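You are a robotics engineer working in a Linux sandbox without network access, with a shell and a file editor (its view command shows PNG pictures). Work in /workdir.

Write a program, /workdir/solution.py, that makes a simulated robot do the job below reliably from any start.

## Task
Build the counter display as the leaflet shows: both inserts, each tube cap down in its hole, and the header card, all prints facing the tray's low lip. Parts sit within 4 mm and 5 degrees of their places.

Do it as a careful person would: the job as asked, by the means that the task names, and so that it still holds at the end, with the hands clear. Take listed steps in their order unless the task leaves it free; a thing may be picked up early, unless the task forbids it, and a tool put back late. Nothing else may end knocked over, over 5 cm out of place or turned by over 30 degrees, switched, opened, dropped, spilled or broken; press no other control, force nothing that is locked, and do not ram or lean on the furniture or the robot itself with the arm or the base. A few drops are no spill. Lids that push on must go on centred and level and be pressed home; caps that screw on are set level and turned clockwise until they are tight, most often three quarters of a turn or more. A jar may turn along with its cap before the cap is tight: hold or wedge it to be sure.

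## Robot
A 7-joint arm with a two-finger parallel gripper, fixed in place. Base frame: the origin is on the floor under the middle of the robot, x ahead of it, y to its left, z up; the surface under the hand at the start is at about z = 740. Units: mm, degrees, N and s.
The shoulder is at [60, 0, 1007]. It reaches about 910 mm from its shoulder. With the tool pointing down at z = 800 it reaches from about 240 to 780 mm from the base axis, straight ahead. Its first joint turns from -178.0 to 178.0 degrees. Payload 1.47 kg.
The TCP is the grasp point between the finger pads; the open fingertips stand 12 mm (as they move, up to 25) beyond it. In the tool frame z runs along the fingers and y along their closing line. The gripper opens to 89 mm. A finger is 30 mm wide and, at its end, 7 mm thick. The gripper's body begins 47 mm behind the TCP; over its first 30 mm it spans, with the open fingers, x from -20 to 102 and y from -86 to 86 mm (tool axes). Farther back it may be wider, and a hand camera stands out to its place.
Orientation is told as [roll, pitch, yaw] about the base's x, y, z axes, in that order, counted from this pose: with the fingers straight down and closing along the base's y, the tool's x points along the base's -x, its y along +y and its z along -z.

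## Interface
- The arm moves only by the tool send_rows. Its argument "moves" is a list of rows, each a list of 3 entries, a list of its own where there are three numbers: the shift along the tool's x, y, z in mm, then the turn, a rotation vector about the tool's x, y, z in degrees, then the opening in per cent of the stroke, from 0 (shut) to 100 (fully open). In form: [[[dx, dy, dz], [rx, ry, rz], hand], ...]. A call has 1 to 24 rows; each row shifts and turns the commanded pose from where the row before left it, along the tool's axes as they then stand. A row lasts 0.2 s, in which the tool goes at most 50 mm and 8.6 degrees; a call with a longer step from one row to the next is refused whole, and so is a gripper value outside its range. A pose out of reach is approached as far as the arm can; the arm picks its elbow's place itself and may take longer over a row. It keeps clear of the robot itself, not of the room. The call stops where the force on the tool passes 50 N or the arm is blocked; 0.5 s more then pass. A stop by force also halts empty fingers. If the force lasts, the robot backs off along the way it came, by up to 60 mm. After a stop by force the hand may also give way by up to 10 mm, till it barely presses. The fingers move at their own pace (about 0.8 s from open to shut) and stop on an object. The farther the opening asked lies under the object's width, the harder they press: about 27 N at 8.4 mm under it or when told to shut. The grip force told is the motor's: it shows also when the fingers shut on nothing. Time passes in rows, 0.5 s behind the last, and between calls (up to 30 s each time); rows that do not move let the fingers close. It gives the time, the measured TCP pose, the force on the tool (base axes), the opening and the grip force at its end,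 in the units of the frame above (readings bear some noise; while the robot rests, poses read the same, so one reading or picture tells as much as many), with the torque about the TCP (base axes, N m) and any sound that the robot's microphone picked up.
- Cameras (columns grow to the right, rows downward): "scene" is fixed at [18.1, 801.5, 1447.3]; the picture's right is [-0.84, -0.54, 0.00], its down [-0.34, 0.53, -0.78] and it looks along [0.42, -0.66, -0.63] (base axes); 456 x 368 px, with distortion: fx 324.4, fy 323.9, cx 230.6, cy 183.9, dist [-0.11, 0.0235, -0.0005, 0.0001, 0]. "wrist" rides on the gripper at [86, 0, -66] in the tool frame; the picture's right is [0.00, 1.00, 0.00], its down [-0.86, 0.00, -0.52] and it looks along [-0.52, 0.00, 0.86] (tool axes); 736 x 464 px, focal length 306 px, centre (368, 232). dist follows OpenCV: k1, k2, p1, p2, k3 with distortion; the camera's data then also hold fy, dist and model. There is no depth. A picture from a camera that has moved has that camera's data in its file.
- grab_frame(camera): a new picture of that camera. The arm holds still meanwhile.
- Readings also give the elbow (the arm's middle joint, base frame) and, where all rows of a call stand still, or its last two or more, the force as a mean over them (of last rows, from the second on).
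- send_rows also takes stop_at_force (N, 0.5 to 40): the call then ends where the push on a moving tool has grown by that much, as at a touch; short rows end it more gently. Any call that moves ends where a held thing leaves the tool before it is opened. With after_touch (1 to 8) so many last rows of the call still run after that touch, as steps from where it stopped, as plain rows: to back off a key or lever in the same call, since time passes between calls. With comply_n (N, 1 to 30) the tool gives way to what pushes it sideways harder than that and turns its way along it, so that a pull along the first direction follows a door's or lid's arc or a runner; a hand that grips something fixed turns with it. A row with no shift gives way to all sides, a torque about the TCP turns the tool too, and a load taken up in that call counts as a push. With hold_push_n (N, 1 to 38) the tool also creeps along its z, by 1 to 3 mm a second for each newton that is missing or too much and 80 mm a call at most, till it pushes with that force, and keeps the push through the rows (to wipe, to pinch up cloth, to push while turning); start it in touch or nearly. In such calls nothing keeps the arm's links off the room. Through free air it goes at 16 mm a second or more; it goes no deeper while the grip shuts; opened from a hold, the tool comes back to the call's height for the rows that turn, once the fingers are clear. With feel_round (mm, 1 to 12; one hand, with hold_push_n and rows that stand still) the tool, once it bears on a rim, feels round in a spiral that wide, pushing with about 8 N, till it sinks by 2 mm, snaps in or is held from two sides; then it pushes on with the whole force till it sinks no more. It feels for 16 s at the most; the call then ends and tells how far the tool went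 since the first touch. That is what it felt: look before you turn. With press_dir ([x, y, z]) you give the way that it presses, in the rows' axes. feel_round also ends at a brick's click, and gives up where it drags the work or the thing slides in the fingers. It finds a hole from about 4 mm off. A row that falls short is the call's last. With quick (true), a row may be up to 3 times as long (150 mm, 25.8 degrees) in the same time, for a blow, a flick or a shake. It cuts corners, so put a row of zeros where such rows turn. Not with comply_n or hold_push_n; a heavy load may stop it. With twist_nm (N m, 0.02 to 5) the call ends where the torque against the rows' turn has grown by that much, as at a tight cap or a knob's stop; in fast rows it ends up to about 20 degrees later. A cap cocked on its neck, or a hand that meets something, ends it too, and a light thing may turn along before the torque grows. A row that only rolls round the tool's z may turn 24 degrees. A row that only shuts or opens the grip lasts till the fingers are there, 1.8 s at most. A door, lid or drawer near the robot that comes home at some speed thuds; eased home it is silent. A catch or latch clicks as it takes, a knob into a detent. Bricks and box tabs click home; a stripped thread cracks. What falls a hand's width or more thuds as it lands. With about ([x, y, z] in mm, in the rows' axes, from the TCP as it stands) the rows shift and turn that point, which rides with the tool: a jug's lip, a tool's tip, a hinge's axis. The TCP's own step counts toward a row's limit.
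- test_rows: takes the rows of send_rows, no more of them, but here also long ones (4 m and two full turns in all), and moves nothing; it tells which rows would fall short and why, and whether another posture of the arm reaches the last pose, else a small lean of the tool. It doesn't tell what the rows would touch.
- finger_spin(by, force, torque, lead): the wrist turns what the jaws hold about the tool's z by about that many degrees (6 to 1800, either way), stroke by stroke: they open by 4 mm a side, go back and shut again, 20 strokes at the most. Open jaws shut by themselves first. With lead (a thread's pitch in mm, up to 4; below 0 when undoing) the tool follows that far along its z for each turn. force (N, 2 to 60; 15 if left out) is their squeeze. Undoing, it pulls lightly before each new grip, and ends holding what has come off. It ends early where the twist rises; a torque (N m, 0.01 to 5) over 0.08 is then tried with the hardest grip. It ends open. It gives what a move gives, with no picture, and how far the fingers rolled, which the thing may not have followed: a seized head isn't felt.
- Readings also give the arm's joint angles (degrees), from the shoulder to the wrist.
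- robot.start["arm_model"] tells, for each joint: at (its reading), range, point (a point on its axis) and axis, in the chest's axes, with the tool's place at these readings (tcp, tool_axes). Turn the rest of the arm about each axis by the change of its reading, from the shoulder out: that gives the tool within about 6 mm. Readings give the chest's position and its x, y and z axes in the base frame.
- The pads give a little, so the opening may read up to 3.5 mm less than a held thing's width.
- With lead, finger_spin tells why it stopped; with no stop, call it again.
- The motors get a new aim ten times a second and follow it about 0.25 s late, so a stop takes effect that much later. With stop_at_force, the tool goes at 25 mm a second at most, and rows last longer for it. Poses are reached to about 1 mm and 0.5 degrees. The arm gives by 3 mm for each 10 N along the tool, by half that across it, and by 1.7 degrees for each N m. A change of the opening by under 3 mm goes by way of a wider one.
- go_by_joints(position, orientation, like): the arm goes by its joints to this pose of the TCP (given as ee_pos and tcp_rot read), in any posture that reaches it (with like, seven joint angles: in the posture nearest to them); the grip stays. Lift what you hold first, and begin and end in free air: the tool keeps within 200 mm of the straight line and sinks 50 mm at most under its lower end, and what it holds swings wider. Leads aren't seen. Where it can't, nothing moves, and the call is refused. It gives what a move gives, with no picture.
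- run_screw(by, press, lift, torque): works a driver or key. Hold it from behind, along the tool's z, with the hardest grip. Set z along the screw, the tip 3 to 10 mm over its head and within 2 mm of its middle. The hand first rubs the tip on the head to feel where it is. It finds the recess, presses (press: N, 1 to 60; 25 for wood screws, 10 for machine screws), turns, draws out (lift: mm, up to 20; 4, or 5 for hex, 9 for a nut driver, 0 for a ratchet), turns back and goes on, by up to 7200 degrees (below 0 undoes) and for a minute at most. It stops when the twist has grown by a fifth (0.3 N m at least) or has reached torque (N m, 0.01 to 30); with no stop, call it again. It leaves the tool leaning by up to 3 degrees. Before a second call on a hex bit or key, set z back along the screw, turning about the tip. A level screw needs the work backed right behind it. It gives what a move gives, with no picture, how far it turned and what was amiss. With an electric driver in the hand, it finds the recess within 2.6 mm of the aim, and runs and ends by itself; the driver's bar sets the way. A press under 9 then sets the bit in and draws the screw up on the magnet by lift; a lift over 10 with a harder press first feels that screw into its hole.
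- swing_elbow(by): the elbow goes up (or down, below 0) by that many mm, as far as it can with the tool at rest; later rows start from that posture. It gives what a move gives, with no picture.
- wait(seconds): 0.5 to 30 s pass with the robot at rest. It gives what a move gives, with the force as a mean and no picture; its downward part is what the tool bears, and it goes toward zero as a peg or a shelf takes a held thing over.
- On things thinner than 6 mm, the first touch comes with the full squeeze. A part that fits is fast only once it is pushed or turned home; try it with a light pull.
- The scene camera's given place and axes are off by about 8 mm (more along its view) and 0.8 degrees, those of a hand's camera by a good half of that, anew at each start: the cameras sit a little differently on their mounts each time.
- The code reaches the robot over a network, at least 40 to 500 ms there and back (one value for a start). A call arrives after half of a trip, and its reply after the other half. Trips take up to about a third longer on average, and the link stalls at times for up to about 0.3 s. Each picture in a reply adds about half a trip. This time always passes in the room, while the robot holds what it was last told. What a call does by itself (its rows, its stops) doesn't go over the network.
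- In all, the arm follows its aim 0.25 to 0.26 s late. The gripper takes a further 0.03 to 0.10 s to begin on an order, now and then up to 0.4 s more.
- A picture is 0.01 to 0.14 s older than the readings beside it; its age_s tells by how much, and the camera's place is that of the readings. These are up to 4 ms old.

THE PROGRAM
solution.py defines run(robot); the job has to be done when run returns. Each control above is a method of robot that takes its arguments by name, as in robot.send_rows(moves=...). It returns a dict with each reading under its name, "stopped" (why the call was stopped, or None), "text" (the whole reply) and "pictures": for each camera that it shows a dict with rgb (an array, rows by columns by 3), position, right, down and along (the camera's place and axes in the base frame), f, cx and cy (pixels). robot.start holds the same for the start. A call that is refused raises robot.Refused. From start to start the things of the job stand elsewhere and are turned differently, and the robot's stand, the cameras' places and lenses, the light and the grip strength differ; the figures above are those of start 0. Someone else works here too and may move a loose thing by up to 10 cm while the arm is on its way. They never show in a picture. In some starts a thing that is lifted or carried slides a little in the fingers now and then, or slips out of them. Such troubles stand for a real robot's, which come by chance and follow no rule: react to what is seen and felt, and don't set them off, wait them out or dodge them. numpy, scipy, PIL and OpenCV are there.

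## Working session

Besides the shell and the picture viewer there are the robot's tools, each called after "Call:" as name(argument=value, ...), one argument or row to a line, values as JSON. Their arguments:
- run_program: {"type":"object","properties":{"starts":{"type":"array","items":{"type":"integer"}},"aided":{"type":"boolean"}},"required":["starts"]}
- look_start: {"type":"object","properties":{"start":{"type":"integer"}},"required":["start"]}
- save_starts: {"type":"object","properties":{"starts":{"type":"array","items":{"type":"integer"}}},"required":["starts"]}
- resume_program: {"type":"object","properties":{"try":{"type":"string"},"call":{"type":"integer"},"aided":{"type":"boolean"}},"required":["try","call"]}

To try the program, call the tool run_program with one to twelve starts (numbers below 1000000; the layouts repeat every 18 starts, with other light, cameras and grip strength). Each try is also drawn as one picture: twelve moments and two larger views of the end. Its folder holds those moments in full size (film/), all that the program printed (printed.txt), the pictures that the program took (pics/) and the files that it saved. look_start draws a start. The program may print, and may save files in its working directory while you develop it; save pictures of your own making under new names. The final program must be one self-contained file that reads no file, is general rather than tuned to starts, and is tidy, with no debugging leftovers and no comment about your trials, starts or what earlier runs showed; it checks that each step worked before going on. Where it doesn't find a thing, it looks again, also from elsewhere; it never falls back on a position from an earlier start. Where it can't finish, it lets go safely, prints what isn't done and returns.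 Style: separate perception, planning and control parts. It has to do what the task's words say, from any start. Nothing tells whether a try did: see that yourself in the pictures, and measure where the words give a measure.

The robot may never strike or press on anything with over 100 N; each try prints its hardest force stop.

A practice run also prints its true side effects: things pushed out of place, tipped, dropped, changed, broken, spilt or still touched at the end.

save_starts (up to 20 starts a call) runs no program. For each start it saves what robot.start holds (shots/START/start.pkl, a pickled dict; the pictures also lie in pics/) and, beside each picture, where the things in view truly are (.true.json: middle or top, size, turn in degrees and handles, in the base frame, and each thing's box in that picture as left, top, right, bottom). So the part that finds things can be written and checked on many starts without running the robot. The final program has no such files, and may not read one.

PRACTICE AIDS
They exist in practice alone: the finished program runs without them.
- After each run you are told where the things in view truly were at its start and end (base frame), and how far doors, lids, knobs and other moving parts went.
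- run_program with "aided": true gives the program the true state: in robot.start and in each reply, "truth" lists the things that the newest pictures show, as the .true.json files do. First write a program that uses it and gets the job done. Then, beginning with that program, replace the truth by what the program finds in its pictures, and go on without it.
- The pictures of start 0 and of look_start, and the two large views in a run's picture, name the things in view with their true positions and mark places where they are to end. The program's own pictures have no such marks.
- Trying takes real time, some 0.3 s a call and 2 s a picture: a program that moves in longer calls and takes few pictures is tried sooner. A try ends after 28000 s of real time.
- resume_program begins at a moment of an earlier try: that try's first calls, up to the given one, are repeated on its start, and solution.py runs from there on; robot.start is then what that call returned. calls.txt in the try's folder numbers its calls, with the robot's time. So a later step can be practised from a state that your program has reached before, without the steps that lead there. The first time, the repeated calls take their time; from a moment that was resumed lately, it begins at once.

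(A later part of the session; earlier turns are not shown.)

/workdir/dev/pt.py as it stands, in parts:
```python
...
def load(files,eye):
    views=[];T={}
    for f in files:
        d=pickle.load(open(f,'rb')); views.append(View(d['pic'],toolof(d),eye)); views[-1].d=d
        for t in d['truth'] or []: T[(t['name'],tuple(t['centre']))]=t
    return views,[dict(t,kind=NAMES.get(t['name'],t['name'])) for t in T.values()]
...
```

Call:
run_program(
  starts=[101,102,103,104,105,106,107,108,109,110,111,112],
)

```text
start 101: the program ran to its end; ended at 999 s after 628 calls; force stops 0; side effects: none; picture: runs/040_start101/film.png
truly, at the start (base frame, mm): display tray middle [699.0, 78.0, 759.0], turned 91.0 degrees; tall display insert middle [680.0, 330.0, 767.0], turned -84.0 degrees; low display insert middle [588.0, 327.0, 756.0], turned -94.0 degrees; header card middle [631.0, -195.0, 848.0], turned -97.0 degrees; body cream travel tube middle [562.0, 482.0, 748.0], turned -97.0 degrees; body cream travel tube middle [512.0, -187.0, 748.0], turned -87.0 degrees; foot balm travel tube middle [471.0, 280.0, 748.0], turned -81.0 degrees; foot balm travel tube middle [553.0, -350.0, 748.0], turned -64.0 degrees; foot balm travel tube middle [510.0, -112.0, 748.0], turned -78.0 degrees; hand cream travel tube middle [474.0, 385.0, 748.0], turned -111.0 degrees; hand cream travel tube middle [482.0, -260.0, 748.0], turned -105.0 degrees; hand cream travel tube middle [544.0, 108.0, 748.0], turned -83.0 degrees; slotted block middle [634.0, -196.0, 757.0], turned -97.0 degrees
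truly, at the end (base frame, mm): display tray middle [698.0, 79.0, 759.0], turned 91.0 degrees; tall display insert middle [672.0, 78.0, 771.0], turned -89.0 degrees; low display insert middle [728.0, 79.0, 760.0], turned -89.0 degrees; header card middle [636.0, 77.0, 844.0], turned 91.0 degrees; body cream travel tube middle [672.0, 56.0, 830.0], turned 91.0 degrees; body cream travel tube middle [674.0, 8.0, 830.0], turned 91.0 degrees; foot balm travel tube middle [670.0, 148.0, 830.0], turned 91.0 degrees; foot balm travel tube middle [729.0, 9.0, 808.0], turned 91.0 degrees; foot balm travel tube middle [671.0, 102.0, 830.0], turned 91.0 degrees; hand cream travel tube middle [726.0, 150.0, 808.0], turned 91.0 degrees; hand cream travel tube middle [728.0, 103.0, 808.0], turned 91.0 degrees; hand cream travel tube middle [729.0, 57.0, 808.0], turned 91.0 degrees; display leaflet middle [915.0, 251.0, 873.0], turned -85.0 degrees

start 102: the program ran to its end; ended at 768 s after 552 calls; force stops 0; side effects: none; picture: runs/040_start102/film.png
truly, at the start (base frame, mm): display tray middle [603.0, 43.0, 759.0], turned -163.0 degrees; tall display insert middle [668.0, 349.0, 767.0], turned -90.0 degrees; low display insert middle [573.0, 337.0, 756.0], turned -86.0 degrees; header card middle [733.0, -268.0, 848.0], turned -77.0 degrees; body cream travel tube middle [429.0, 410.0, 748.0], turned -95.0 degrees; body cream travel tube middle [476.0, -183.0, 748.0], turned -73.0 degrees; foot balm travel tube middle [429.0, 291.0, 748.0], turned -88.0 degrees; foot balm travel tube middle [566.0, -398.0, 748.0], turned -102.0 degrees; foot balm travel tube middle [444.0, -82.0, 748.0], turned -89.0 degrees; hand cream travel tube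 middle [459.0, 350.0, 748.0], turned -92.0 degrees; hand cream travel tube middle [576.0, -313.0, 748.0], turned -112.0 degrees; hand cream travel tube middle [519.0, 183.0, 748.0], turned -91.0 degrees
truly, at the end (base frame, mm): display tray middle [603.0, 42.0, 759.0], turned -163.0 degrees; tall display insert middle [612.0, 18.0, 771.0], turned -163.0 degrees; low display insert middle [595.0, 71.0, 760.0], turned -163.0 degrees; header card middle [620.0, -14.0, 844.0], turned -163.0 degrees; body cream travel tube middle [680.0, 39.0, 830.0], turned -163.0 degrees; body cream travel tube middle [635.0, 25.0, 830.0], turned -163.0 degrees; foot balm travel tube middle [590.0, 11.0, 830.0], turned -163.0 degrees; foot balm travel tube middle [663.0, 93.0, 808.0], turned -162.0 degrees; foot balm travel tube middle [545.0, -3.0, 830.0], turned -163.0 degrees; hand cream travel tube middle [573.0, 64.0, 808.0], turned -163.0 degrees; hand cream travel tube middle [618.0, 79.0, 808.0], turned -162.0 degrees; hand cream travel tube middle [527.0, 50.0, 808.0], turned -163.0 degrees; display leaflet middle [849.0, 133.0, 873.0], turned -88.0 degrees; slotted block middle [743.0, -266.0, 757.0], turned -77.0 degrees

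start 103: the program ran to its end; ended at 912 s after 620 calls; force stops 0; side effects: none; picture: runs/040_start103/film.png
truly, at the start (base frame, mm): display tray middle [624.0, 129.0, 759.0], turned 3.0 degrees; tall display insert middle [742.0, 459.0, 767.0], turned -89.0 degrees; low display insert middle [635.0, 450.0, 756.0], turned -94.0 degrees; header card middle [697.0, -146.0, 848.0], turned -129.0 degrees; body cream travel tube middle [514.0, 525.0, 748.0], turned -88.0 degrees; body cream travel tube middle [517.0, -86.0, 748.0], turned -102.0 degrees; foot balm travel tube middle [526.0, 372.0, 748.0], turned -91.0 degrees; foot balm travel tube middle [510.0, -282.0, 748.0], turned -66.0 degrees; foot balm travel tube middle [573.0, 17.0, 748.0], turned -83.0 degrees; hand cream travel tube middle [511.0, 450.0, 748.0], turned -83.0 degrees; hand cream travel tube middle [519.0, -180.0, 748.0], turned -96.0 degrees; hand cream travel tube middle [573.0, 242.0, 748.0], turned -80.0 degrees; slotted block middle [699.0, -147.0, 757.0], turned -129.0 degrees
truly, at the end (base frame, mm): display tray middle [625.0, 129.0, 759.0], turned 3.0 degrees; tall display insert middle [623.0, 155.0, 771.0], turned -177.0 degrees; low display insert middle [628.0, 100.0, 760.0], turned 3.0 degrees; header card middle [622.0, 191.0, 844.0], turned 3.0 degrees; body cream travel tube middle [601.0, 154.0, 830.0], turned 3.0 degrees; body cream travel tube middle [554.0, 152.0, 830.0], turned 3.0 degrees; foot balm travel tube middle [695.0, 160.0, 830.0], turned 3.0 degrees; foot balm travel tube middle [558.0, 96.0, 808.0], turned 3.0 degrees; foot balm travel tube middle [648.0, 157.0, 830.0], turned 3.0 degrees; hand cream travel tube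 middle [700.0, 104.0, 808.0], turned 3.0 degrees; hand cream travel tube middle [652.0, 101.0, 808.0], turned 3.0 degrees; hand cream travel tube middle [605.0, 98.0, 808.0], turned 3.0 degrees; display leaflet middle [916.0, 317.0, 873.0], turned -90.0 degrees

start 104: the program ran to its end; ended at 933 s after 611 calls; force stops 0; side effects: none; picture: runs/040_start104/film.png
truly, at the start (base frame, mm): display tray middle [599.0, 226.0, 759.0], turned 177.0 degrees; tall display insert middle [662.0, 442.0, 767.0], turned -102.0 degrees; low display insert middle [544.0, 453.0, 756.0], turned -94.0 degrees; header card middle [633.0, -45.0, 848.0], turned -91.0 degrees; body cream travel tube middle [492.0, 629.0, 748.0], turned -103.0 degrees; body cream travel tube middle [439.0, -47.0, 748.0], turned -91.0 degrees; foot balm travel tube middle [432.0, 424.0, 748.0], turned -93.0 degrees; foot balm travel tube middle [499.0, -254.0, 748.0], turned -111.0 degrees; foot balm travel tube middle [479.0, 83.0, 748.0], turned -50.0 degrees; hand cream travel tube middle [387.0, 504.0, 748.0], turned -106.0 degrees; hand cream travel tube middle [466.0, -148.0, 748.0], turned -120.0 degrees; hand cream travel tube middle [395.0, 225.0, 748.0], turned -97.0 degrees
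truly, at the end (base frame, mm): display tray middle [600.0, 226.0, 759.0], turned 177.0 degrees; tall display insert middle [599.0, 200.0, 771.0], turned -3.0 degrees; low display insert middle [602.0, 255.0, 760.0], turned 177.0 degrees; header card middle [595.0, 164.0, 844.0], turned 177.0 degrees; body cream travel tube middle [669.0, 196.0, 830.0], turned 177.0 degrees; body cream travel tube middle [623.0, 199.0, 830.0], turned 177.0 degrees; foot balm travel tube middle [577.0, 201.0, 830.0], turned 177.0 degrees; foot balm travel tube middle [672.0, 252.0, 808.0], turned 177.0 degrees; foot balm travel tube middle [529.0, 203.0, 830.0], turned 177.0 degrees; hand cream travel tube middle [578.0, 257.0, 808.0], turned 177.0 degrees; hand cream travel tube middle [625.0, 253.0, 808.0], turned 177.0 degrees; hand cream travel tube middle [532.0, 258.0, 808.0], turned 177.0 degrees; display leaflet middle [861.0, 319.0, 873.0], turned -100.0 degrees; slotted block middle [636.0, -45.0, 757.0], turned -91.0 degrees

start 105: the program ran to its end; ended at 1119 s after 663 calls; force stops 0; side effects: none; picture: runs/040_start105/film.png
truly, at the start (base frame, mm): display tray middle [560.0, 5.0, 759.0], turned -5.0 degrees; tall display insert middle [742.0, 263.0, 767.0], turned 81.0 degrees; low display insert middle [605.0, 349.0, 756.0], turned -83.0 degrees; header card middle [737.0, -214.0, 848.0], turned -91.0 degrees; body cream travel tube middle [456.0, 365.0, 748.0], turned -84.0 degrees; body cream travel tube middle [468.0, -233.0, 748.0], turned -102.0 degrees; foot balm travel tube middle [441.0, 229.0, 748.0], turned -98.0 degrees; foot balm travel tube middle [585.0, -397.0, 748.0], turned -100.0 degrees; foot balm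 travel tube middle [585.0, -107.0, 748.0], turned -87.0 degrees; hand cream travel tube middle [446.0, 296.0, 748.0], turned -97.0 degrees; hand cream travel tube middle [446.0, -334.0, 748.0], turned -134.0 degrees; hand cream travel tube middle [585.0, 170.0, 748.0], turned -61.0 degrees
truly, at the end (base frame, mm): display tray middle [560.0, 6.0, 759.0], turned -5.0 degrees; tall display insert middle [563.0, 32.0, 771.0], turned 175.0 degrees; low display insert middle [557.0, -25.0, 760.0], turned 175.0 degrees; header card middle [564.0, 62.0, 844.0], turned -5.0 degrees; body cream travel tube middle [541.0, 35.0, 830.0], turned -5.0 degrees; body cream travel tube middle [493.0, 38.0, 830.0], turned -5.0 degrees; foot balm travel tube middle [633.0, 26.0, 830.0], turned -5.0 degrees; foot balm travel tube middle [487.0, -20.0, 808.0], turned -5.0 degrees; foot balm travel tube middle [587.0, 31.0, 830.0], turned -5.0 degrees; hand cream travel tube middle [628.0, -30.0, 808.0], turned -5.0 degrees; hand cream travel tube middle [581.0, -27.0, 808.0], turned -5.0 degrees; hand cream travel tube middle [534.0, -23.0, 808.0], turned -5.0 degrees

start 106: the program ran to its end; ended at 985 s after 568 calls; force stops 0; side effects: none; picture: runs/040_start106/film.png
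truly, at the start (base frame, mm): display tray middle [678.0, -25.0, 759.0], turned 3.0 degrees; tall display insert middle [671.0, 323.0, 767.0], turned -98.0 degrees; low display insert middle [573.0, 309.0, 756.0], turned -82.0 degrees; header card middle [684.0, -211.0, 848.0], turned -73.0 degrees; body cream travel tube middle [440.0, 426.0, 748.0], turned -66.0 degrees; body cream travel tube middle [432.0, -179.0, 748.0], turned -83.0 degrees; foot balm travel tube middle [431.0, 282.0, 748.0], turned -86.0 degrees; foot balm travel tube middle [547.0, -367.0, 748.0], turned -60.0 degrees; foot balm travel tube middle [473.0, -45.0, 748.0], turned -46.0 degrees; hand cream travel tube middle [459.0, 350.0, 748.0], turned -92.0 degrees; hand cream travel tube middle [562.0, -163.0, 748.0], turned -117.0 degrees; hand cream travel tube middle [563.0, 91.0, 748.0], turned -74.0 degrees; slotted block middle [687.0, -211.0, 757.0], turned -73.0 degrees
truly, at the end (base frame, mm): display tray middle [679.0, -24.0, 759.0], turned 3.0 degrees; tall display insert middle [678.0, 2.0, 771.0], turned -177.0 degrees; low display insert middle [680.0, -55.0, 760.0], turned -177.0 degrees; header card middle [675.0, 37.0, 844.0], turned 3.0 degrees; body cream travel tube middle [654.0, 1.0, 830.0], turned 3.0 degrees; body cream travel tube middle [607.0, -2.0, 830.0], turned 3.0 degrees; foot balm travel tube middle [747.0, 6.0, 830.0], turned 3.0 degrees; foot balm travel tube middle [609.0, -59.0, 808.0], turned 3.0 degrees; foot balm travel tube middle [701.0, 3.0, 830.0], turned 3.0 degrees; hand cream travel tube middle [752.0, -51.0, 808.0], turned 3.0 degrees; hand cream travel tube middle [656.0, -56.0, 808.0], turned 3.0 degrees; hand cream travel tube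 middle [704.0, -54.0, 808.0], turned 3.0 degrees; display leaflet middle [901.0, 223.0, 873.0], turned -88.0 degrees; slotted block middle [687.0, -211.0, 757.0], turned -72.0 degrees

start 107: the program ran to its end; ended at 761 s after 520 calls; force stops 0; side effects: none; picture: runs/040_start107/film.png
truly, at the start (base frame, mm): display tray middle [532.0, 38.0, 759.0], turned -10.0 degrees; tall display insert middle [703.0, 346.0, 767.0], turned -111.0 degrees; low display insert middle [749.0, 72.0, 756.0], turned 103.0 degrees; header card middle [722.0, -269.0, 848.0], turned -55.0 degrees; body cream travel tube middle [437.0, 435.0, 748.0], turned -83.0 degrees; body cream travel tube middle [456.0, -179.0, 748.0], turned -95.0 degrees; foot balm travel tube middle [553.0, 284.0, 748.0], turned -87.0 degrees; foot balm travel tube middle [438.0, -346.0, 748.0], turned -101.0 degrees; foot balm travel tube middle [429.0, -104.0, 748.0], turned -86.0 degrees; hand cream travel tube middle [432.0, 318.0, 748.0], turned -80.0 degrees; hand cream travel tube middle [571.0, -288.0, 748.0], turned -113.0 degrees; hand cream travel tube middle [572.0, 208.0, 748.0], turned -87.0 degrees
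truly, at the end (base frame, mm): display tray middle [534.0, 39.0, 759.0], turned -9.0 degrees; tall display insert middle [538.0, 64.0, 771.0], turned -9.0 degrees; low display insert middle [530.0, 9.0, 760.0], turned 171.0 degrees; header card middle [542.0, 96.0, 844.0], turned -9.0 degrees; body cream travel tube middle [514.0, 69.0, 830.0], turned -10.0 degrees; body cream travel tube middle [468.0, 75.0, 830.0], turned -10.0 degrees; foot balm travel tube middle [608.0, 52.0, 830.0], turned -9.0 degrees; foot balm travel tube middle [461.0, 20.0, 808.0], turned -9.0 degrees; foot balm travel tube middle [561.0, 61.0, 830.0], turned -10.0 degrees; hand cream travel tube middle [600.0, -3.0, 808.0], turned -9.0 degrees; hand cream travel tube middle [554.0, 6.0, 808.0], turned -9.0 degrees; hand cream travel tube middle [506.0, 14.0, 808.0], turned -9.0 degrees

start 108: the program ran to its end; ended at 794 s after 531 calls; force stops 0; side effects: none; picture: runs/040_start108/film.png
truly, at the start (base frame, mm): display tray middle [526.0, 145.0, 759.0], turned 89.0 degrees; tall display insert middle [532.0, 418.0, 767.0], turned 97.0 degrees; low display insert middle [425.0, 373.0, 756.0], turned -92.0 degrees; header card middle [622.0, -160.0, 848.0], turned -130.0 degrees; body cream travel tube middle [368.0, 531.0, 748.0], turned -82.0 degrees; body cream travel tube middle [312.0, -141.0, 748.0], turned -85.0 degrees; foot balm travel tube middle [309.0, 340.0, 748.0], turned -90.0 degrees; foot balm travel tube middle [406.0, -322.0, 748.0], turned -64.0 degrees; foot balm travel tube middle [370.0, -8.0, 748.0], turned -85.0 degrees; hand cream travel tube middle [321.0, 442.0, 748.0], turned -92.0 degrees; hand cream travel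 tube middle [323.0, -220.0, 748.0], turned -78.0 degrees; hand cream travel tube middle [288.0, 200.0, 748.0], turned -103.0 degrees
truly, at the end (base frame, mm): display tray middle [526.0, 145.0, 759.0], turned 89.0 degrees; tall display insert middle [500.0, 146.0, 771.0], turned 89.0 degrees; low display insert middle [557.0, 144.0, 760.0], turned -92.0 degrees; header card middle [469.0, 146.0, 844.0], turned 89.0 degrees; body cream travel tube middle [499.0, 123.0, 830.0], turned 89.0 degrees; body cream travel tube middle [498.0, 76.0, 830.0], turned 89.0 degrees; foot balm travel tube middle [501.0, 218.0, 830.0], turned 89.0 degrees; foot balm travel tube middle [556.0, 73.0, 808.0], turned 89.0 degrees; foot balm travel tube middle [500.0, 171.0, 830.0], turned 89.0 degrees; hand cream travel tube middle [557.0, 168.0, 808.0], turned 88.0 degrees; hand cream travel tube middle [560.0, 214.0, 808.0], turned 89.0 degrees; hand cream travel tube middle [557.0, 121.0, 808.0], turned 88.0 degrees; display leaflet middle [749.0, 293.0, 873.0], turned -81.0 degrees

start 109: the program ran to its end; ended at 933 s after 623 calls; force stops 0; side effects: none; picture: runs/040_start109/film.png
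truly, at the start (base frame, mm): display tray middle [490.0, 58.0, 759.0], turned -180.0 degrees; tall display insert middle [680.0, 193.0, 767.0], turned -177.0 degrees; low display insert middle [650.0, 477.0, 756.0], turned -45.0 degrees; header card middle [776.0, -182.0, 848.0], turned -109.0 degrees; body cream travel tube middle [445.0, 466.0, 748.0], turned -97.0 degrees; body cream travel tube middle [534.0, -137.0, 748.0], turned -81.0 degrees; foot balm travel tube middle [463.0, 342.0, 748.0], turned -87.0 degrees; foot balm travel tube middle [563.0, -285.0, 748.0], turned -90.0 degrees; foot balm travel tube middle [521.0, -57.0, 748.0], turned -85.0 degrees; hand cream travel tube middle [587.0, 294.0, 748.0], turned -128.0 degrees; hand cream travel tube middle [443.0, -231.0, 748.0], turned -119.0 degrees; hand cream travel tube middle [456.0, 261.0, 748.0], turned -63.0 degrees
truly, at the end (base frame, mm): display tray middle [490.0, 56.0, 759.0], turned -180.0 degrees; tall display insert middle [490.0, 30.0, 771.0], turned -180.0 degrees; low display insert middle [490.0, 88.0, 760.0], turned 0.0 degrees; header card middle [490.0, -5.0, 844.0], turned -180.0 degrees; body cream travel tube middle [560.0, 30.0, 830.0], turned -180.0 degrees; body cream travel tube middle [514.0, 30.0, 830.0], turned -180.0 degrees; foot balm travel tube middle [467.0, 30.0, 830.0], turned -180.0 degrees; foot balm travel tube middle [560.0, 88.0, 808.0], turned -180.0 degrees; foot balm travel tube middle [420.0, 30.0, 830.0], turned -180.0 degrees; hand cream travel tube middle [466.0, 87.0, 808.0], turned -180.0 degrees; hand cream travel tube middle [514.0, 88.0, 808.0], turned -180.0 degrees; hand cream travel tube middle [419.0, 87.0, 808.0], turned -180.0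 degrees

start 110: the program ran to its end; ended at 858 s after 598 calls; force stops 0; side effects: none; picture: runs/040_start110/film.png
truly, at the start (base frame, mm): display tray middle [635.0, 79.0, 759.0], turned 100.0 degrees; tall display insert middle [730.0, 349.0, 767.0], turned 101.0 degrees; low display insert middle [606.0, 310.0, 756.0], turned -74.0 degrees; header card middle [594.0, -248.0, 848.0], turned -99.0 degrees; body cream travel tube middle [543.0, 479.0, 748.0], turned -89.0 degrees; body cream travel tube middle [434.0, -193.0, 748.0], turned -97.0 degrees; foot balm travel tube middle [437.0, 269.0, 748.0], turned -92.0 degrees; foot balm travel tube middle [440.0, -358.0, 748.0], turned -120.0 degrees; foot balm travel tube middle [441.0, -76.0, 748.0], turned -103.0 degrees; hand cream travel tube middle [464.0, 331.0, 748.0], turned -91.0 degrees; hand cream travel tube middle [482.0, -265.0, 748.0], turned -97.0 degrees; hand cream travel tube middle [458.0, 150.0, 748.0], turned -60.0 degrees; slotted block middle [597.0, -249.0, 757.0], turned -99.0 degrees
truly, at the end (base frame, mm): display tray middle [635.0, 78.0, 759.0], turned 100.0 degrees; tall display insert middle [610.0, 73.0, 771.0], turned -80.0 degrees; low display insert middle [665.0, 83.0, 760.0], turned -80.0 degrees; header card middle [577.0, 69.0, 844.0], turned 100.0 degrees; body cream travel tube middle [621.0, 4.0, 830.0], turned 100.0 degrees; body cream travel tube middle [613.0, 50.0, 830.0], turned 100.0 degrees; foot balm travel tube middle [605.0, 96.0, 830.0], turned 100.0 degrees; foot balm travel tube middle [677.0, 12.0, 808.0], turned 100.0 degrees; foot balm travel tube middle [598.0, 142.0, 830.0], turned 100.0 degrees;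 hand cream travel tube middle [661.0, 107.0, 808.0], turned 100.0 degrees; hand cream travel tube middle [669.0, 59.0, 808.0], turned 100.0 degrees; hand cream travel tube middle [653.0, 152.0, 808.0], turned 100.0 degrees

start 111: the program ran to its end; ended at 939 s after 571 calls; force stops 0; side effects: none; picture: runs/040_start111/film.png
truly, at the start (base frame, mm): display tray middle [622.0, 218.0, 759.0], turned -79.0 degrees; tall display insert middle [711.0, 469.0, 767.0], turned -69.0 degrees; low display insert middle [572.0, 551.0, 756.0], turned 73.0 degrees; header card middle [753.0, -16.0, 848.0], turned -101.0 degrees; body cream travel tube middle [446.0, 608.0, 748.0], turned -98.0 degrees; body cream travel tube middle [496.0, -30.0, 748.0], turned -84.0 degrees; foot balm travel tube middle [430.0, 430.0, 748.0], turned -105.0 degrees; foot balm travel tube middle [472.0, -212.0, 748.0], turned -100.0 degrees; foot balm travel tube middle [500.0, 49.0, 748.0], turned -103.0 degrees; hand cream travel tube middle [429.0, 507.0, 748.0], turned -76.0 degrees; hand cream travel tube middle [443.0, -111.0, 748.0], turned -72.0 degrees; hand cream travel tube middle [434.0, 312.0, 748.0], turned -61.0 degrees
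truly, at the end (base frame, mm): display tray middle [624.0, 218.0, 759.0], turned -79.0 degrees; tall display insert middle [649.0, 223.0, 771.0], turned 101.0 degrees; low display insert middle [594.0, 214.0, 760.0], turned -78.0 degrees; header card middle [681.0, 230.0, 844.0], turned -78.0 degrees; body cream travel tube middle [635.0, 292.0, 830.0], turned -78.0 degrees; body cream travel tube middle [645.0, 247.0, 830.0], turned -78.0 degrees; foot balm travel tube middle [653.0, 201.0, 830.0], turned -79.0 degrees; foot balm travel tube middle [579.0, 283.0, 808.0], turned -78.0 degrees; foot balm travel tube middle [663.0, 154.0, 830.0], turned -79.0 degrees; hand cream travel tube middle [588.0, 238.0, 808.0], turned -78.0 degrees; hand cream travel tube middle [598.0, 192.0, 808.0], turned -78.0 degrees; hand cream travel tube middle [608.0, 144.0, 808.0], turned -78.0 degrees; display leaflet middle [937.0, 300.0, 873.0], turned -95.0 degrees; slotted block middle [756.0, -16.0, 757.0], turned -101.0 degrees

start 112: the program ran to its end; ended at 1202 s after 668 calls; force stops 0; side effects: none; picture: runs/040_start112/film.png
truly, at the start (base frame, mm): display tray middle [552.0, 208.0, 759.0], turned 101.0 degrees; tall display insert middle [565.0, 435.0, 767.0], turned -92.0 degrees; low display insert middle [485.0, 445.0, 756.0], turned -91.0 degrees; header card middle [614.0, -45.0, 848.0], turned -85.0 degrees; body cream travel tube middle [353.0, 565.0, 748.0], turned -103.0 degrees; body cream travel tube middle [484.0, -3.0, 748.0], turned -77.0 degrees; foot balm travel tube middle [378.0, 375.0, 748.0], turned -94.0 degrees; foot balm travel tube middle [431.0, -253.0, 748.0], turned -79.0 degrees; foot balm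 travel tube middle [334.0, 58.0, 748.0], turned -100.0 degrees; hand cream travel tube middle [362.0, 470.0, 748.0], turned -94.0 degrees; hand cream travel tube middle [444.0, -94.0, 748.0], turned -115.0 degrees; hand cream travel tube middle [349.0, 228.0, 748.0], turned -74.0 degrees; slotted block middle [617.0, -45.0, 757.0], turned -85.0 degrees
truly, at the end (base frame, mm): display tray middle [550.0, 207.0, 759.0], turned 100.0 degrees; tall display insert middle [524.0, 202.0, 771.0], turned -80.0 degrees; low display insert middle [581.0, 213.0, 760.0], turned -79.0 degrees; header card middle [492.0, 197.0, 844.0], turned 100.0 degrees; body cream travel tube middle [529.0, 179.0, 830.0], turned 101.0 degrees; body cream travel tube middle [537.0, 131.0, 830.0], turned 101.0 degrees; foot balm travel tube middle [512.0, 272.0, 830.0], turned 100.0 degrees; foot balm travel tube middle [594.0, 145.0, 808.0], turned 101.0 degrees; foot balm travel tube middle [520.0, 225.0, 830.0], turned 101.0 degrees; hand cream travel tube middle [567.0, 283.0, 808.0], turned 101.0 degrees; hand cream travel tube middle [577.0, 237.0, 808.0], turned 101.0 degrees; hand cream travel tube middle [586.0, 191.0, 808.0], turned 101.0 degrees; display leaflet middle [789.0, 350.0, 873.0], turned -84.0 degrees
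```

```bash
cd /workdir && ls runs/040_start101 runs/040_start101/film | head -50; cat runs/040_start*/printed.txt | head -30; grep -l "truly" -r runs/040_start101 2>/dev/null | head
```

```text
runs/040_start101:
calls.txt
film
film.png
pics
printed.txt
solution.py

runs/040_start101/film:
00_0s.png
01_52s.png
02_78s.png
03_115s.png
04_160s.png
05_247s.png
06_309s.png
07_428s.png
08_596s.png
09_775s.png
10_860s.png
11_999s.png
```

View /workdir/runs/040_start101/film.png

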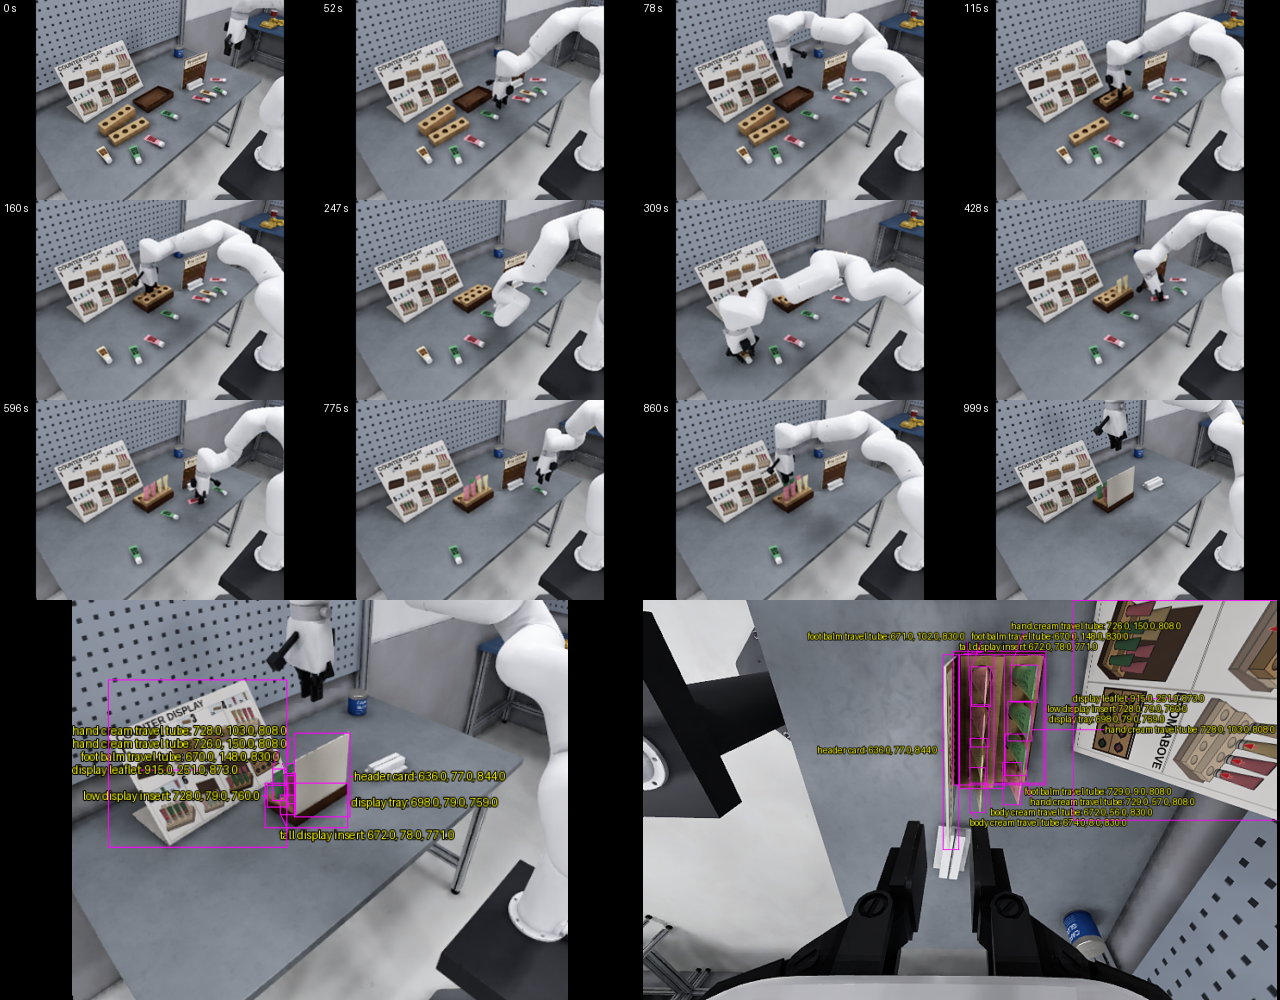

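```bash
cd /workdir && cat > dev/endchk.py <<'E'
import numpy as np,sys
# line: start | tray x y yaw | tall | low | card | cream x2 | pink x3 | green x3   (each x y yaw, z optional as 4th)
want=[('tall',0,25.3),('low',0,-31.2),('card',0,58.7)]
T={'c':[(-70.5,25.3),(-23.5,25.3)],'p':[(23.5,25.3),(70.5,25.3),(-70.5,-31.2)],'g':[(-23.5,-31.2),(23.5,-31.2),(70.5,-31.2)]}
for l in sys.stdin:
    if not l.strip(): continue
    f=[[float(v) for v in p.split()] for p in l.split('|')]
    s=int(f[0][0]); x,y,a=f[1]; c,sn=np.cos(np.radians(a)),np.sin(np.radians(a))
    loc=lambda p:np.array([(p[0]-x)*c+(p[1]-y)*sn,-(p[0]-x)*sn+(p[1]-y)*c])
    out=[]
    for (k,wx,wy),p in zip(want,f[2:5]):
        d=loc(p)-(wx,wy); da=(p[2]-a+180)%360-180
        if k!='card': da=(da+90)%180-90
        out.append('%s %4.1f (%+.1f) %+d°'%(k,np.hypot(*d),d[1],da))
    e=[];an=[];used=set()
    for k,p in zip('ccpppggg',f[5:]):
        d=[np.hypot(*(loc(p)-w)) for w in T[k]]; i=int(np.argmin(d)); used.add((k,i)); e.append(d[i]); an.append(abs((p[2]-a+180)%360-180))
    print(s,*out,'tubes %.1f %d° holes %d'%(max(e),max(an),len(used)),sep='  ')
E
python3 dev/endchk.py <<'E'
101|698 79 91|672 78 -89|728 79 -89|636 77 91|672 56 91|674 8 91|670 148 91|729 9 91|671 102 91|726 150 91|728 103 91|729 57 91
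102|603 42 -163|612 18 -163|595 71 -163|620 -14 -163|680 39 -163|635 25 -163|590 11 -163|663 93 -162|545 -3 -163|573 64 -163|618 79 -162|527 50 -163
103|625 129 3|623 155 -177|628 100 3|622 191 3|601 154 3|554 152 3|695 160 3|558 96 3|648 157 3|700 104 3|652 101 3|605 98 3
104|600 226 177|599 200 -3|602 255 177|595 164 177|669 196 177|623 199 177|577 201 177|672 252 177|529 203 177|578 257 177|625 253 177|532 258 177
105|560 6 -5|563 32 175|557 -25 175|564 62 -5|541 35 -5|493 38 -5|633 26 -5|487 -20 -5|587 31 -5|628 -30 -5|581 -27 -5|534 -23 -5
106|679 -24 3|678 2 -177|680 -55 -177|675 37 3|654 1 3|607 -2 3|747 6 3|609 -59 3|701 3 3|752 -51 3|656 -56 3|704 -54 3
107|534 39 -9|538 64 -9|530 9 171|542 96 -9|514 69 -10|468 75 -10|608 52 -9|461 20 -9|561 61 -10|600 -3 -9|554 6 -9|506 14 -9
108|526 145 89|500 146 89|557 144 -92|469 146 89|499 123 89|498 76 89|501 218 89|556 73 89|500 171 89|557 168 88|560 214 89|557 121 88
109|490 56 -180|490 30 -180|490 88 0|490 -5 -180|560 30 -180|514 30 -180|467 30 -180|560 88 -180|420 30 -180|466 87 -180|514 88 -180|419 87 -180
110|635 78 100|610 73 -80|665 83 -80|577 69 100|621 4 100|613 50 100|605 96 100|677 12 100|598 142 100|661 107 100|669 59 100|653 152 100
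111|624 218 -79|649 223 101|594 214 -78|681 230 -78|635 292 -78|645 247 -78|653 201 -79|579 283 -78|663 154 -79|588 238 -78|598 192 -78|608 144 -78
112|550 207 100|524 202 -80|581 213 -79|492 197 100|529 179 101|537 131 101|512 272 100|594 145 101|520 225 101|567 283 101|577 237 101|586 191 101
E
```

```text
101  tall  0.9 (+0.7) +0°  low  1.3 (+1.2) +0°  card  3.4 (+3.3) +0°  tubes 2.0 0° holes 8
102  tall  1.6 (+0.3) +0°  low  1.4 (+1.1) +0°  card  0.2 (-0.2) +0°  tubes 2.3 1° holes 8
103  tall  1.0 (+0.8) +0°  low  2.6 (+2.1) +0°  card  3.4 (+3.4) +0°  tubes 3.9 0° holes 8
104  tall  0.8 (+0.7) +0°  low  2.2 (+2.1) +0°  card  3.9 (+3.5) +0°  tubes 2.9 0° holes 8
105  tall  1.1 (+0.9) +0°  low  0.3 (+0.1) +0°  card  2.7 (-2.6) +0°  tubes 2.8 0° holes 8
106  tall  0.8 (+0.7) +0°  low  0.7 (+0.2) +0°  card  2.6 (+2.4) +0°  tubes 1.5 0° holes 8
107  tall  0.0 (+0.0) +0°  low  1.2 (+0.9) +0°  card  1.5 (-1.2) +0°  tubes 2.2 1° holes 8
108  tall  0.9 (+0.7) +0°  low  0.5 (+0.2) -1°  card  1.7 (-1.7) +0°  tubes 2.3 1° holes 8
109  tall  0.7 (+0.7) +0°  low  0.8 (-0.8) +0°  card  2.3 (+2.3) +0°  tubes 0.9 0° holes 8
110  tall  0.6 (+0.2) +0°  low  0.8 (+0.8) +0°  card  1.2 (-0.0) +0°  tubes 2.2 0° holes 8
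111  tall  0.2 (+0.2) +0°  low  2.1 (+1.0) +1°  card  1.0 (-0.5) +1°  tubes 3.0 1° holes 8
112  tall  1.2 (+1.2) +0°  low  0.6 (-0.4) +1°  card  0.3 (+0.2) +0°  tubes 2.3 1° holes 8
```

```bash
cd /workdir && cat > dev/margins.py <<'E'
import pickle,glob,sys,numpy as np
np.set_printoptions(precision=1,suppress=True,linewidth=200)
HX=47*np.array([-1.5,-.5,.5,1.5])
rows=[]
for d in sorted(sum([glob.glob('runs/%s_start*'%r) for r in sys.argv[1:]],[])):
    ps=sorted(glob.glob(d+'/p[0-9]*.pkl'))
    if not ps: continue
    T=pickle.load(open(ps[-1],'rb'))['truth']
    tr=[t for t in T if t['kind']=='tray']; cd=[t for t in T if t['kind']=='card']
    if not tr or not cd: continue
    a=np.radians(tr[0]['yaw']); R=np.array([[np.cos(a),np.sin(a)],[-np.sin(a),np.cos(a)]])
    loc=lambda t:R@(np.array(t['centre'][:2])-tr[0]['centre'][:2])
    g=lambda k:[t for t in T if t['kind']==k]
    if not g('tall insert') or not g('low insert'): continue
    tall,low,card=loc(g('tall insert')[0])-(0,25.3),loc(g('low insert')[0])-(0,-31.2),loc(cd[0])-(0,58.7)
    if np.abs(card).max()>10: continue
    tu=[];rel=[]
    for t in T:
        if t['kind'].endswith('tube'):
            p=loc(t); back=p[1]>0; e=p-(HX[np.abs(HX-p[0]).argmin()],25.3 if back else -31.2); tu.append(np.r_[e,back,t.get('tilt',0)]); rel.append(e-(tall if back else low))
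    tu=np.array(tu); n=np.hypot(tu[:,0],tu[:,1])
    print(d[5:],'tall',tall,'low',low,'card',card,cd[0].get('tilt'),'worst tube',tu[n.argmax()],'%.1f'%n.max(),'rel %.1f'%np.linalg.norm(rel,axis=1).max())
    rows.append(np.r_[tall,low,card,n.max()])
rows=np.array(rows); print(len(rows)); print('mean',rows.mean(0)); print('std',rows.std(0)); print('min',rows.min(0)); print('max',rows.max(0))
print(T[0])
E
python3 dev/margins.py 034 035 036 038
```

```text
034_start54 tall [0.5 0.7] low [-0.5  0.2] card [0.9 2.3] 2 worst tube [2.  1.3 1.  0. ] 2.4 rel 1.8
034_start55 tall [-1.   0.7] low [-0.  -0.8] card [-1.   0.3] 0 worst tube [-1.5  1.7  1.   0. ] 2.3 rel 1.1
034_start56 tall [0.4 0. ] low [0.7 0.6] card [ 1.2 -0. ] 0 worst tube [1.5 0.4 0.  0. ] 1.6 rel 1.1
034_start57 tall [0.3 0.2] low [-1.3  0.8] card [-0.4  1.7] 1 worst tube [-2.6 -0.3  0.   0. ] 2.7 rel 2.2
034_start58 tall [0.1 1.2] low [-0.8  0.8] card [-0.7  0.5] 0 worst tube [0.3 2.7 1.  0. ] 2.7 rel 1.9
034_start59 tall [-0.6  0.2] low [-0.2  0.8] card [ 0.5 -2.3] 2 worst tube [-1.8 -0.   0.   0. ] 1.8 rel 1.8
034_start60 tall [-0.2  0.7] low [-0.1  0.7] card [-1.4 -1.7] 1 worst tube [-1.6  1.8  1.   0. ] 2.4 rel 1.8
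034_start61 tall [0.3 0.9] low [-0.8 -0.4] card [0.8 0.1] 0 worst tube [-0.7  2.6  1.   0. ] 2.7 rel 1.9
034_start62 tall [0.1 0.7] low [0.1 0.2] card [-0.2  3.3] 2 worst tube [1.6 1.  1.  0. ] 1.8 rel 1.5
034_start63 tall [ 0.8 -1. ] low [ 1.4 -1.5] card [-1.   2.8] 2 worst tube [ 1.1 -2.7  0.   0. ] 2.9 rel 1.7
034_start64 tall [0.2 0.8] low [-0.9  1.1] card [ 2.1 -2.4] 1 worst tube [-2.5  1.3  0.   0. ] 2.8 rel 1.6
034_start65 tall [-0.   0.7] low [0.  1.2] card [-1.  -1.7] 1 worst tube [1.5 2.2 0.  0. ] 2.7 rel 1.8
035_start66 tall [-1.6  0.3] low [-0.8  1.1] card [-0.5  1.1] 1 worst tube [-2.6  0.5  0.   0. ] 2.7 rel 1.9
035_start68 tall [ 0.7 -0.2] low [-0.4  1.1] card [-0.2  2.4] 2 worst tube [0.  2.4 0.  0. ] 2.4 rel 1.3
035_start69 tall [-0.2 -0.2] low [-1.4  1. ] card [-1.1 -0.6] 0 worst tube [-2.1  0.8  0.   0. ] 2.3 rel 1.9
035_start70 tall [1.4 0.7] low [1.4 0.1] card [0.2 2.4] 2 worst tube [2.  1.4 0.  0. ] 2.5 rel 2.0
035_start71 tall [2.  0.3] low [0.7 0.9] card [ 0.1 -2. ] 1 worst tube [2.5 1.4 1.  0. ] 2.8 rel 1.3
035_start72 tall [-0.5  0.7] low [-0.5  0.2] card [0.9 2.3] 1 worst tube [0.  1.8 0.  0. ] 1.8 rel 1.7
035_start73 tall [-1.  -0.3] low [-1.  -1.8] card [ 1.  -3.7] 2 worst tube [-2.5 -1.8  0.   0. ] 3.1 rel 1.8
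035_start74 tall [-0.6  0.2] low [-1.3  1. ] card [0.6 2.1] 2 worst tube [-1.4  0.9  0.   0. ] 1.7 rel 0.9
035_start75 tall [-0.7  0.4] low [-1.3  0.8] card [-0.5 -3.4] 2 worst tube [-2.3  1.1  0.   0. ] 2.6 rel 1.3
035_start76 tall [0.8 0. ] low [-0.  -0.4] card [-0.3  2.5] 2 worst tube [1.1 0.4 1.  0. ] 1.2 rel 1.5
035_start77 tall [-0.2  0.6] low [ 0.8 -0.1] card [-1.4 -2.8] 2 worst tube [-0.1  2.   1.   0. ] 2.0 rel 1.6
036_start67 tall [0.4 0.7] low [1.4 1.1] card [-0.9  0.4] 0 worst tube [1.  2.3 0.  0. ] 2.5 rel 1.3
036_start78 tall [0.3 0.7] low [-0.6  0.7] card [-0.  -2.6] 2 worst tube [-1.1  1.   0.   0. ] 1.5 rel 1.2
036_start80 tall [0.1 0.7] low [ 0.1 -0.8] card [0.9 2.4] 2 worst tube [ 0.7 -2.3  0.   0. ] 2.4 rel 2.1
036_start81 tall [0.6 1.3] low [-1.1  0.5] card [ 0.3 -2.1] 2 worst tube [-0.8  1.8  0.   0. ] 1.9 rel 1.3
036_start82 tall [-0.7 -0.3] low [-0.9  1.1] card [1.8 1.6] 1 worst tube [-2.2  0.9  0.   0. ] 2.4 rel 1.3
036_start83 tall [-0.   0.7] low [0.  2.2] card [-2.  -0.7] 0 worst tube [0.5 3.2 0.  0. ] 3.2 rel 1.5
036_start84 tall [1.1 0.4] low [ 0.4 -0.1] card [-0.1  2.7] 2 worst tube [-0.3  1.3  1.   0. ] 1.4 rel 1.7
036_start85 tall [-1.6  0.8] low [1.5 2.1] card [-0.9  0.4] 0 worst tube [2.1 3.4 0.  0. ] 4.0 rel 1.4
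036_start86 tall [-1.4  0.7] low [-0.4  1.1] card [0.7 3.4] 2 worst tube [-2.   0.4  0.   0. ] 2.0 rel 1.7
036_start87 tall [ 0.8 -0.1] low [ 0.8 -0.9] card [-1.3  2.4] 2 worst tube [ 1.6 -1.6  0.   0. ] 2.3 rel 2.0
036_start88 tall [0.4 0.7] low [-0.6  1.2] card [-0.9  1.4] 1 worst tube [1.  1.4 0.  0. ] 1.8 rel 1.6
038_start100 tall [-0.7 -0.3] low [-0.8 -0.9] card [ 0.9 -0.5] 0 worst tube [-2.2  0.2  1.   0. ] 2.2 rel 1.6
038_start89 tall [-0.1  1. ] low [-0.1 -0.2] card [1.8 0.3] 0 worst tube [-1.3 -1.4  0.   0. ] 1.9 rel 1.9
038_start90 tall [-0.5  0.7] low [-0.4 -0.8] card [ 1.  -0.7] 0 worst tube [0.  2.3 1.  0. ] 2.3 rel 1.7
038_start91 tall [0.  0.7] low [-1.   0.2] card [1.  3.3] 2 worst tube [-1.5  1.2  0.   0. ] 1.9 rel 1.1
038_start92 tall [0.4 0. ] low [ 0.5 -0.4] card [0.7 3.1] 2 worst tube [-1.5 -1.   0.   0. ] 1.7 rel 2.1
038_start93 tall [0.5 1.2] low [0.  2.6] card [-0.9 -0.2] 0 worst tube [0.6 1.5 1.  0. ] 1.6 rel 1.9
038_start94 tall [0.1 1.2] low [0.4 1.6] card [ 0.1 -0.6] 0 worst tube [0.5 2.6 1.  0. ] 2.6 rel 2.0
038_start95 tall [ 1.1 -0.3] low [0.6 0.3] card [-0.3 -3.2] 2 worst tube [ 1.  -1.4  1.   0. ] 1.7 rel 1.3
038_start96 tall [-0.1  1.6] low [-0.1  2. ] card [0.9 3.1] 2 worst tube [-0.9  2.4  0.   0. ] 2.5 rel 1.5
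038_start97 tall [ 1.1 -0. ] low [-1.6  0.6] card [0.1 2.7] 2 worst tube [-2.7 -0.2  0.   0. ] 2.7 rel 1.5
038_start98 tall [0.1 0.7] low [ 0.2 -1.8] card [-0.1  2.3] 1 worst tube [ 1.6 -2.2  0.   0. ] 2.8 rel 1.6
038_start99 tall [-0.7  0.7] low [-0.1  0.2] card [0.2 3.3] 2 worst tube [ 0.7 -0.6  0.   0. ] 0.9 rel 1.1
46
mean [ 0.   0.5 -0.2  0.4  0.   0.6  2.3]
std [0.8 0.5 0.8 1.  0.9 2.1 0.6]
min [-1.6 -1.  -1.6 -1.8 -2.  -3.7  0.9]
max [2.  1.6 1.5 2.6 2.1 3.4 4. ]
{'name': 'display tray', 'centre': [517.0, 211.0, 759.0], 'size': [198.0, 127.0, 38.0], 'yaw': 21.0, 'tilt': 0, 'foot_top_z': [740.0, 778.0], 'kind': 'tray'}
```

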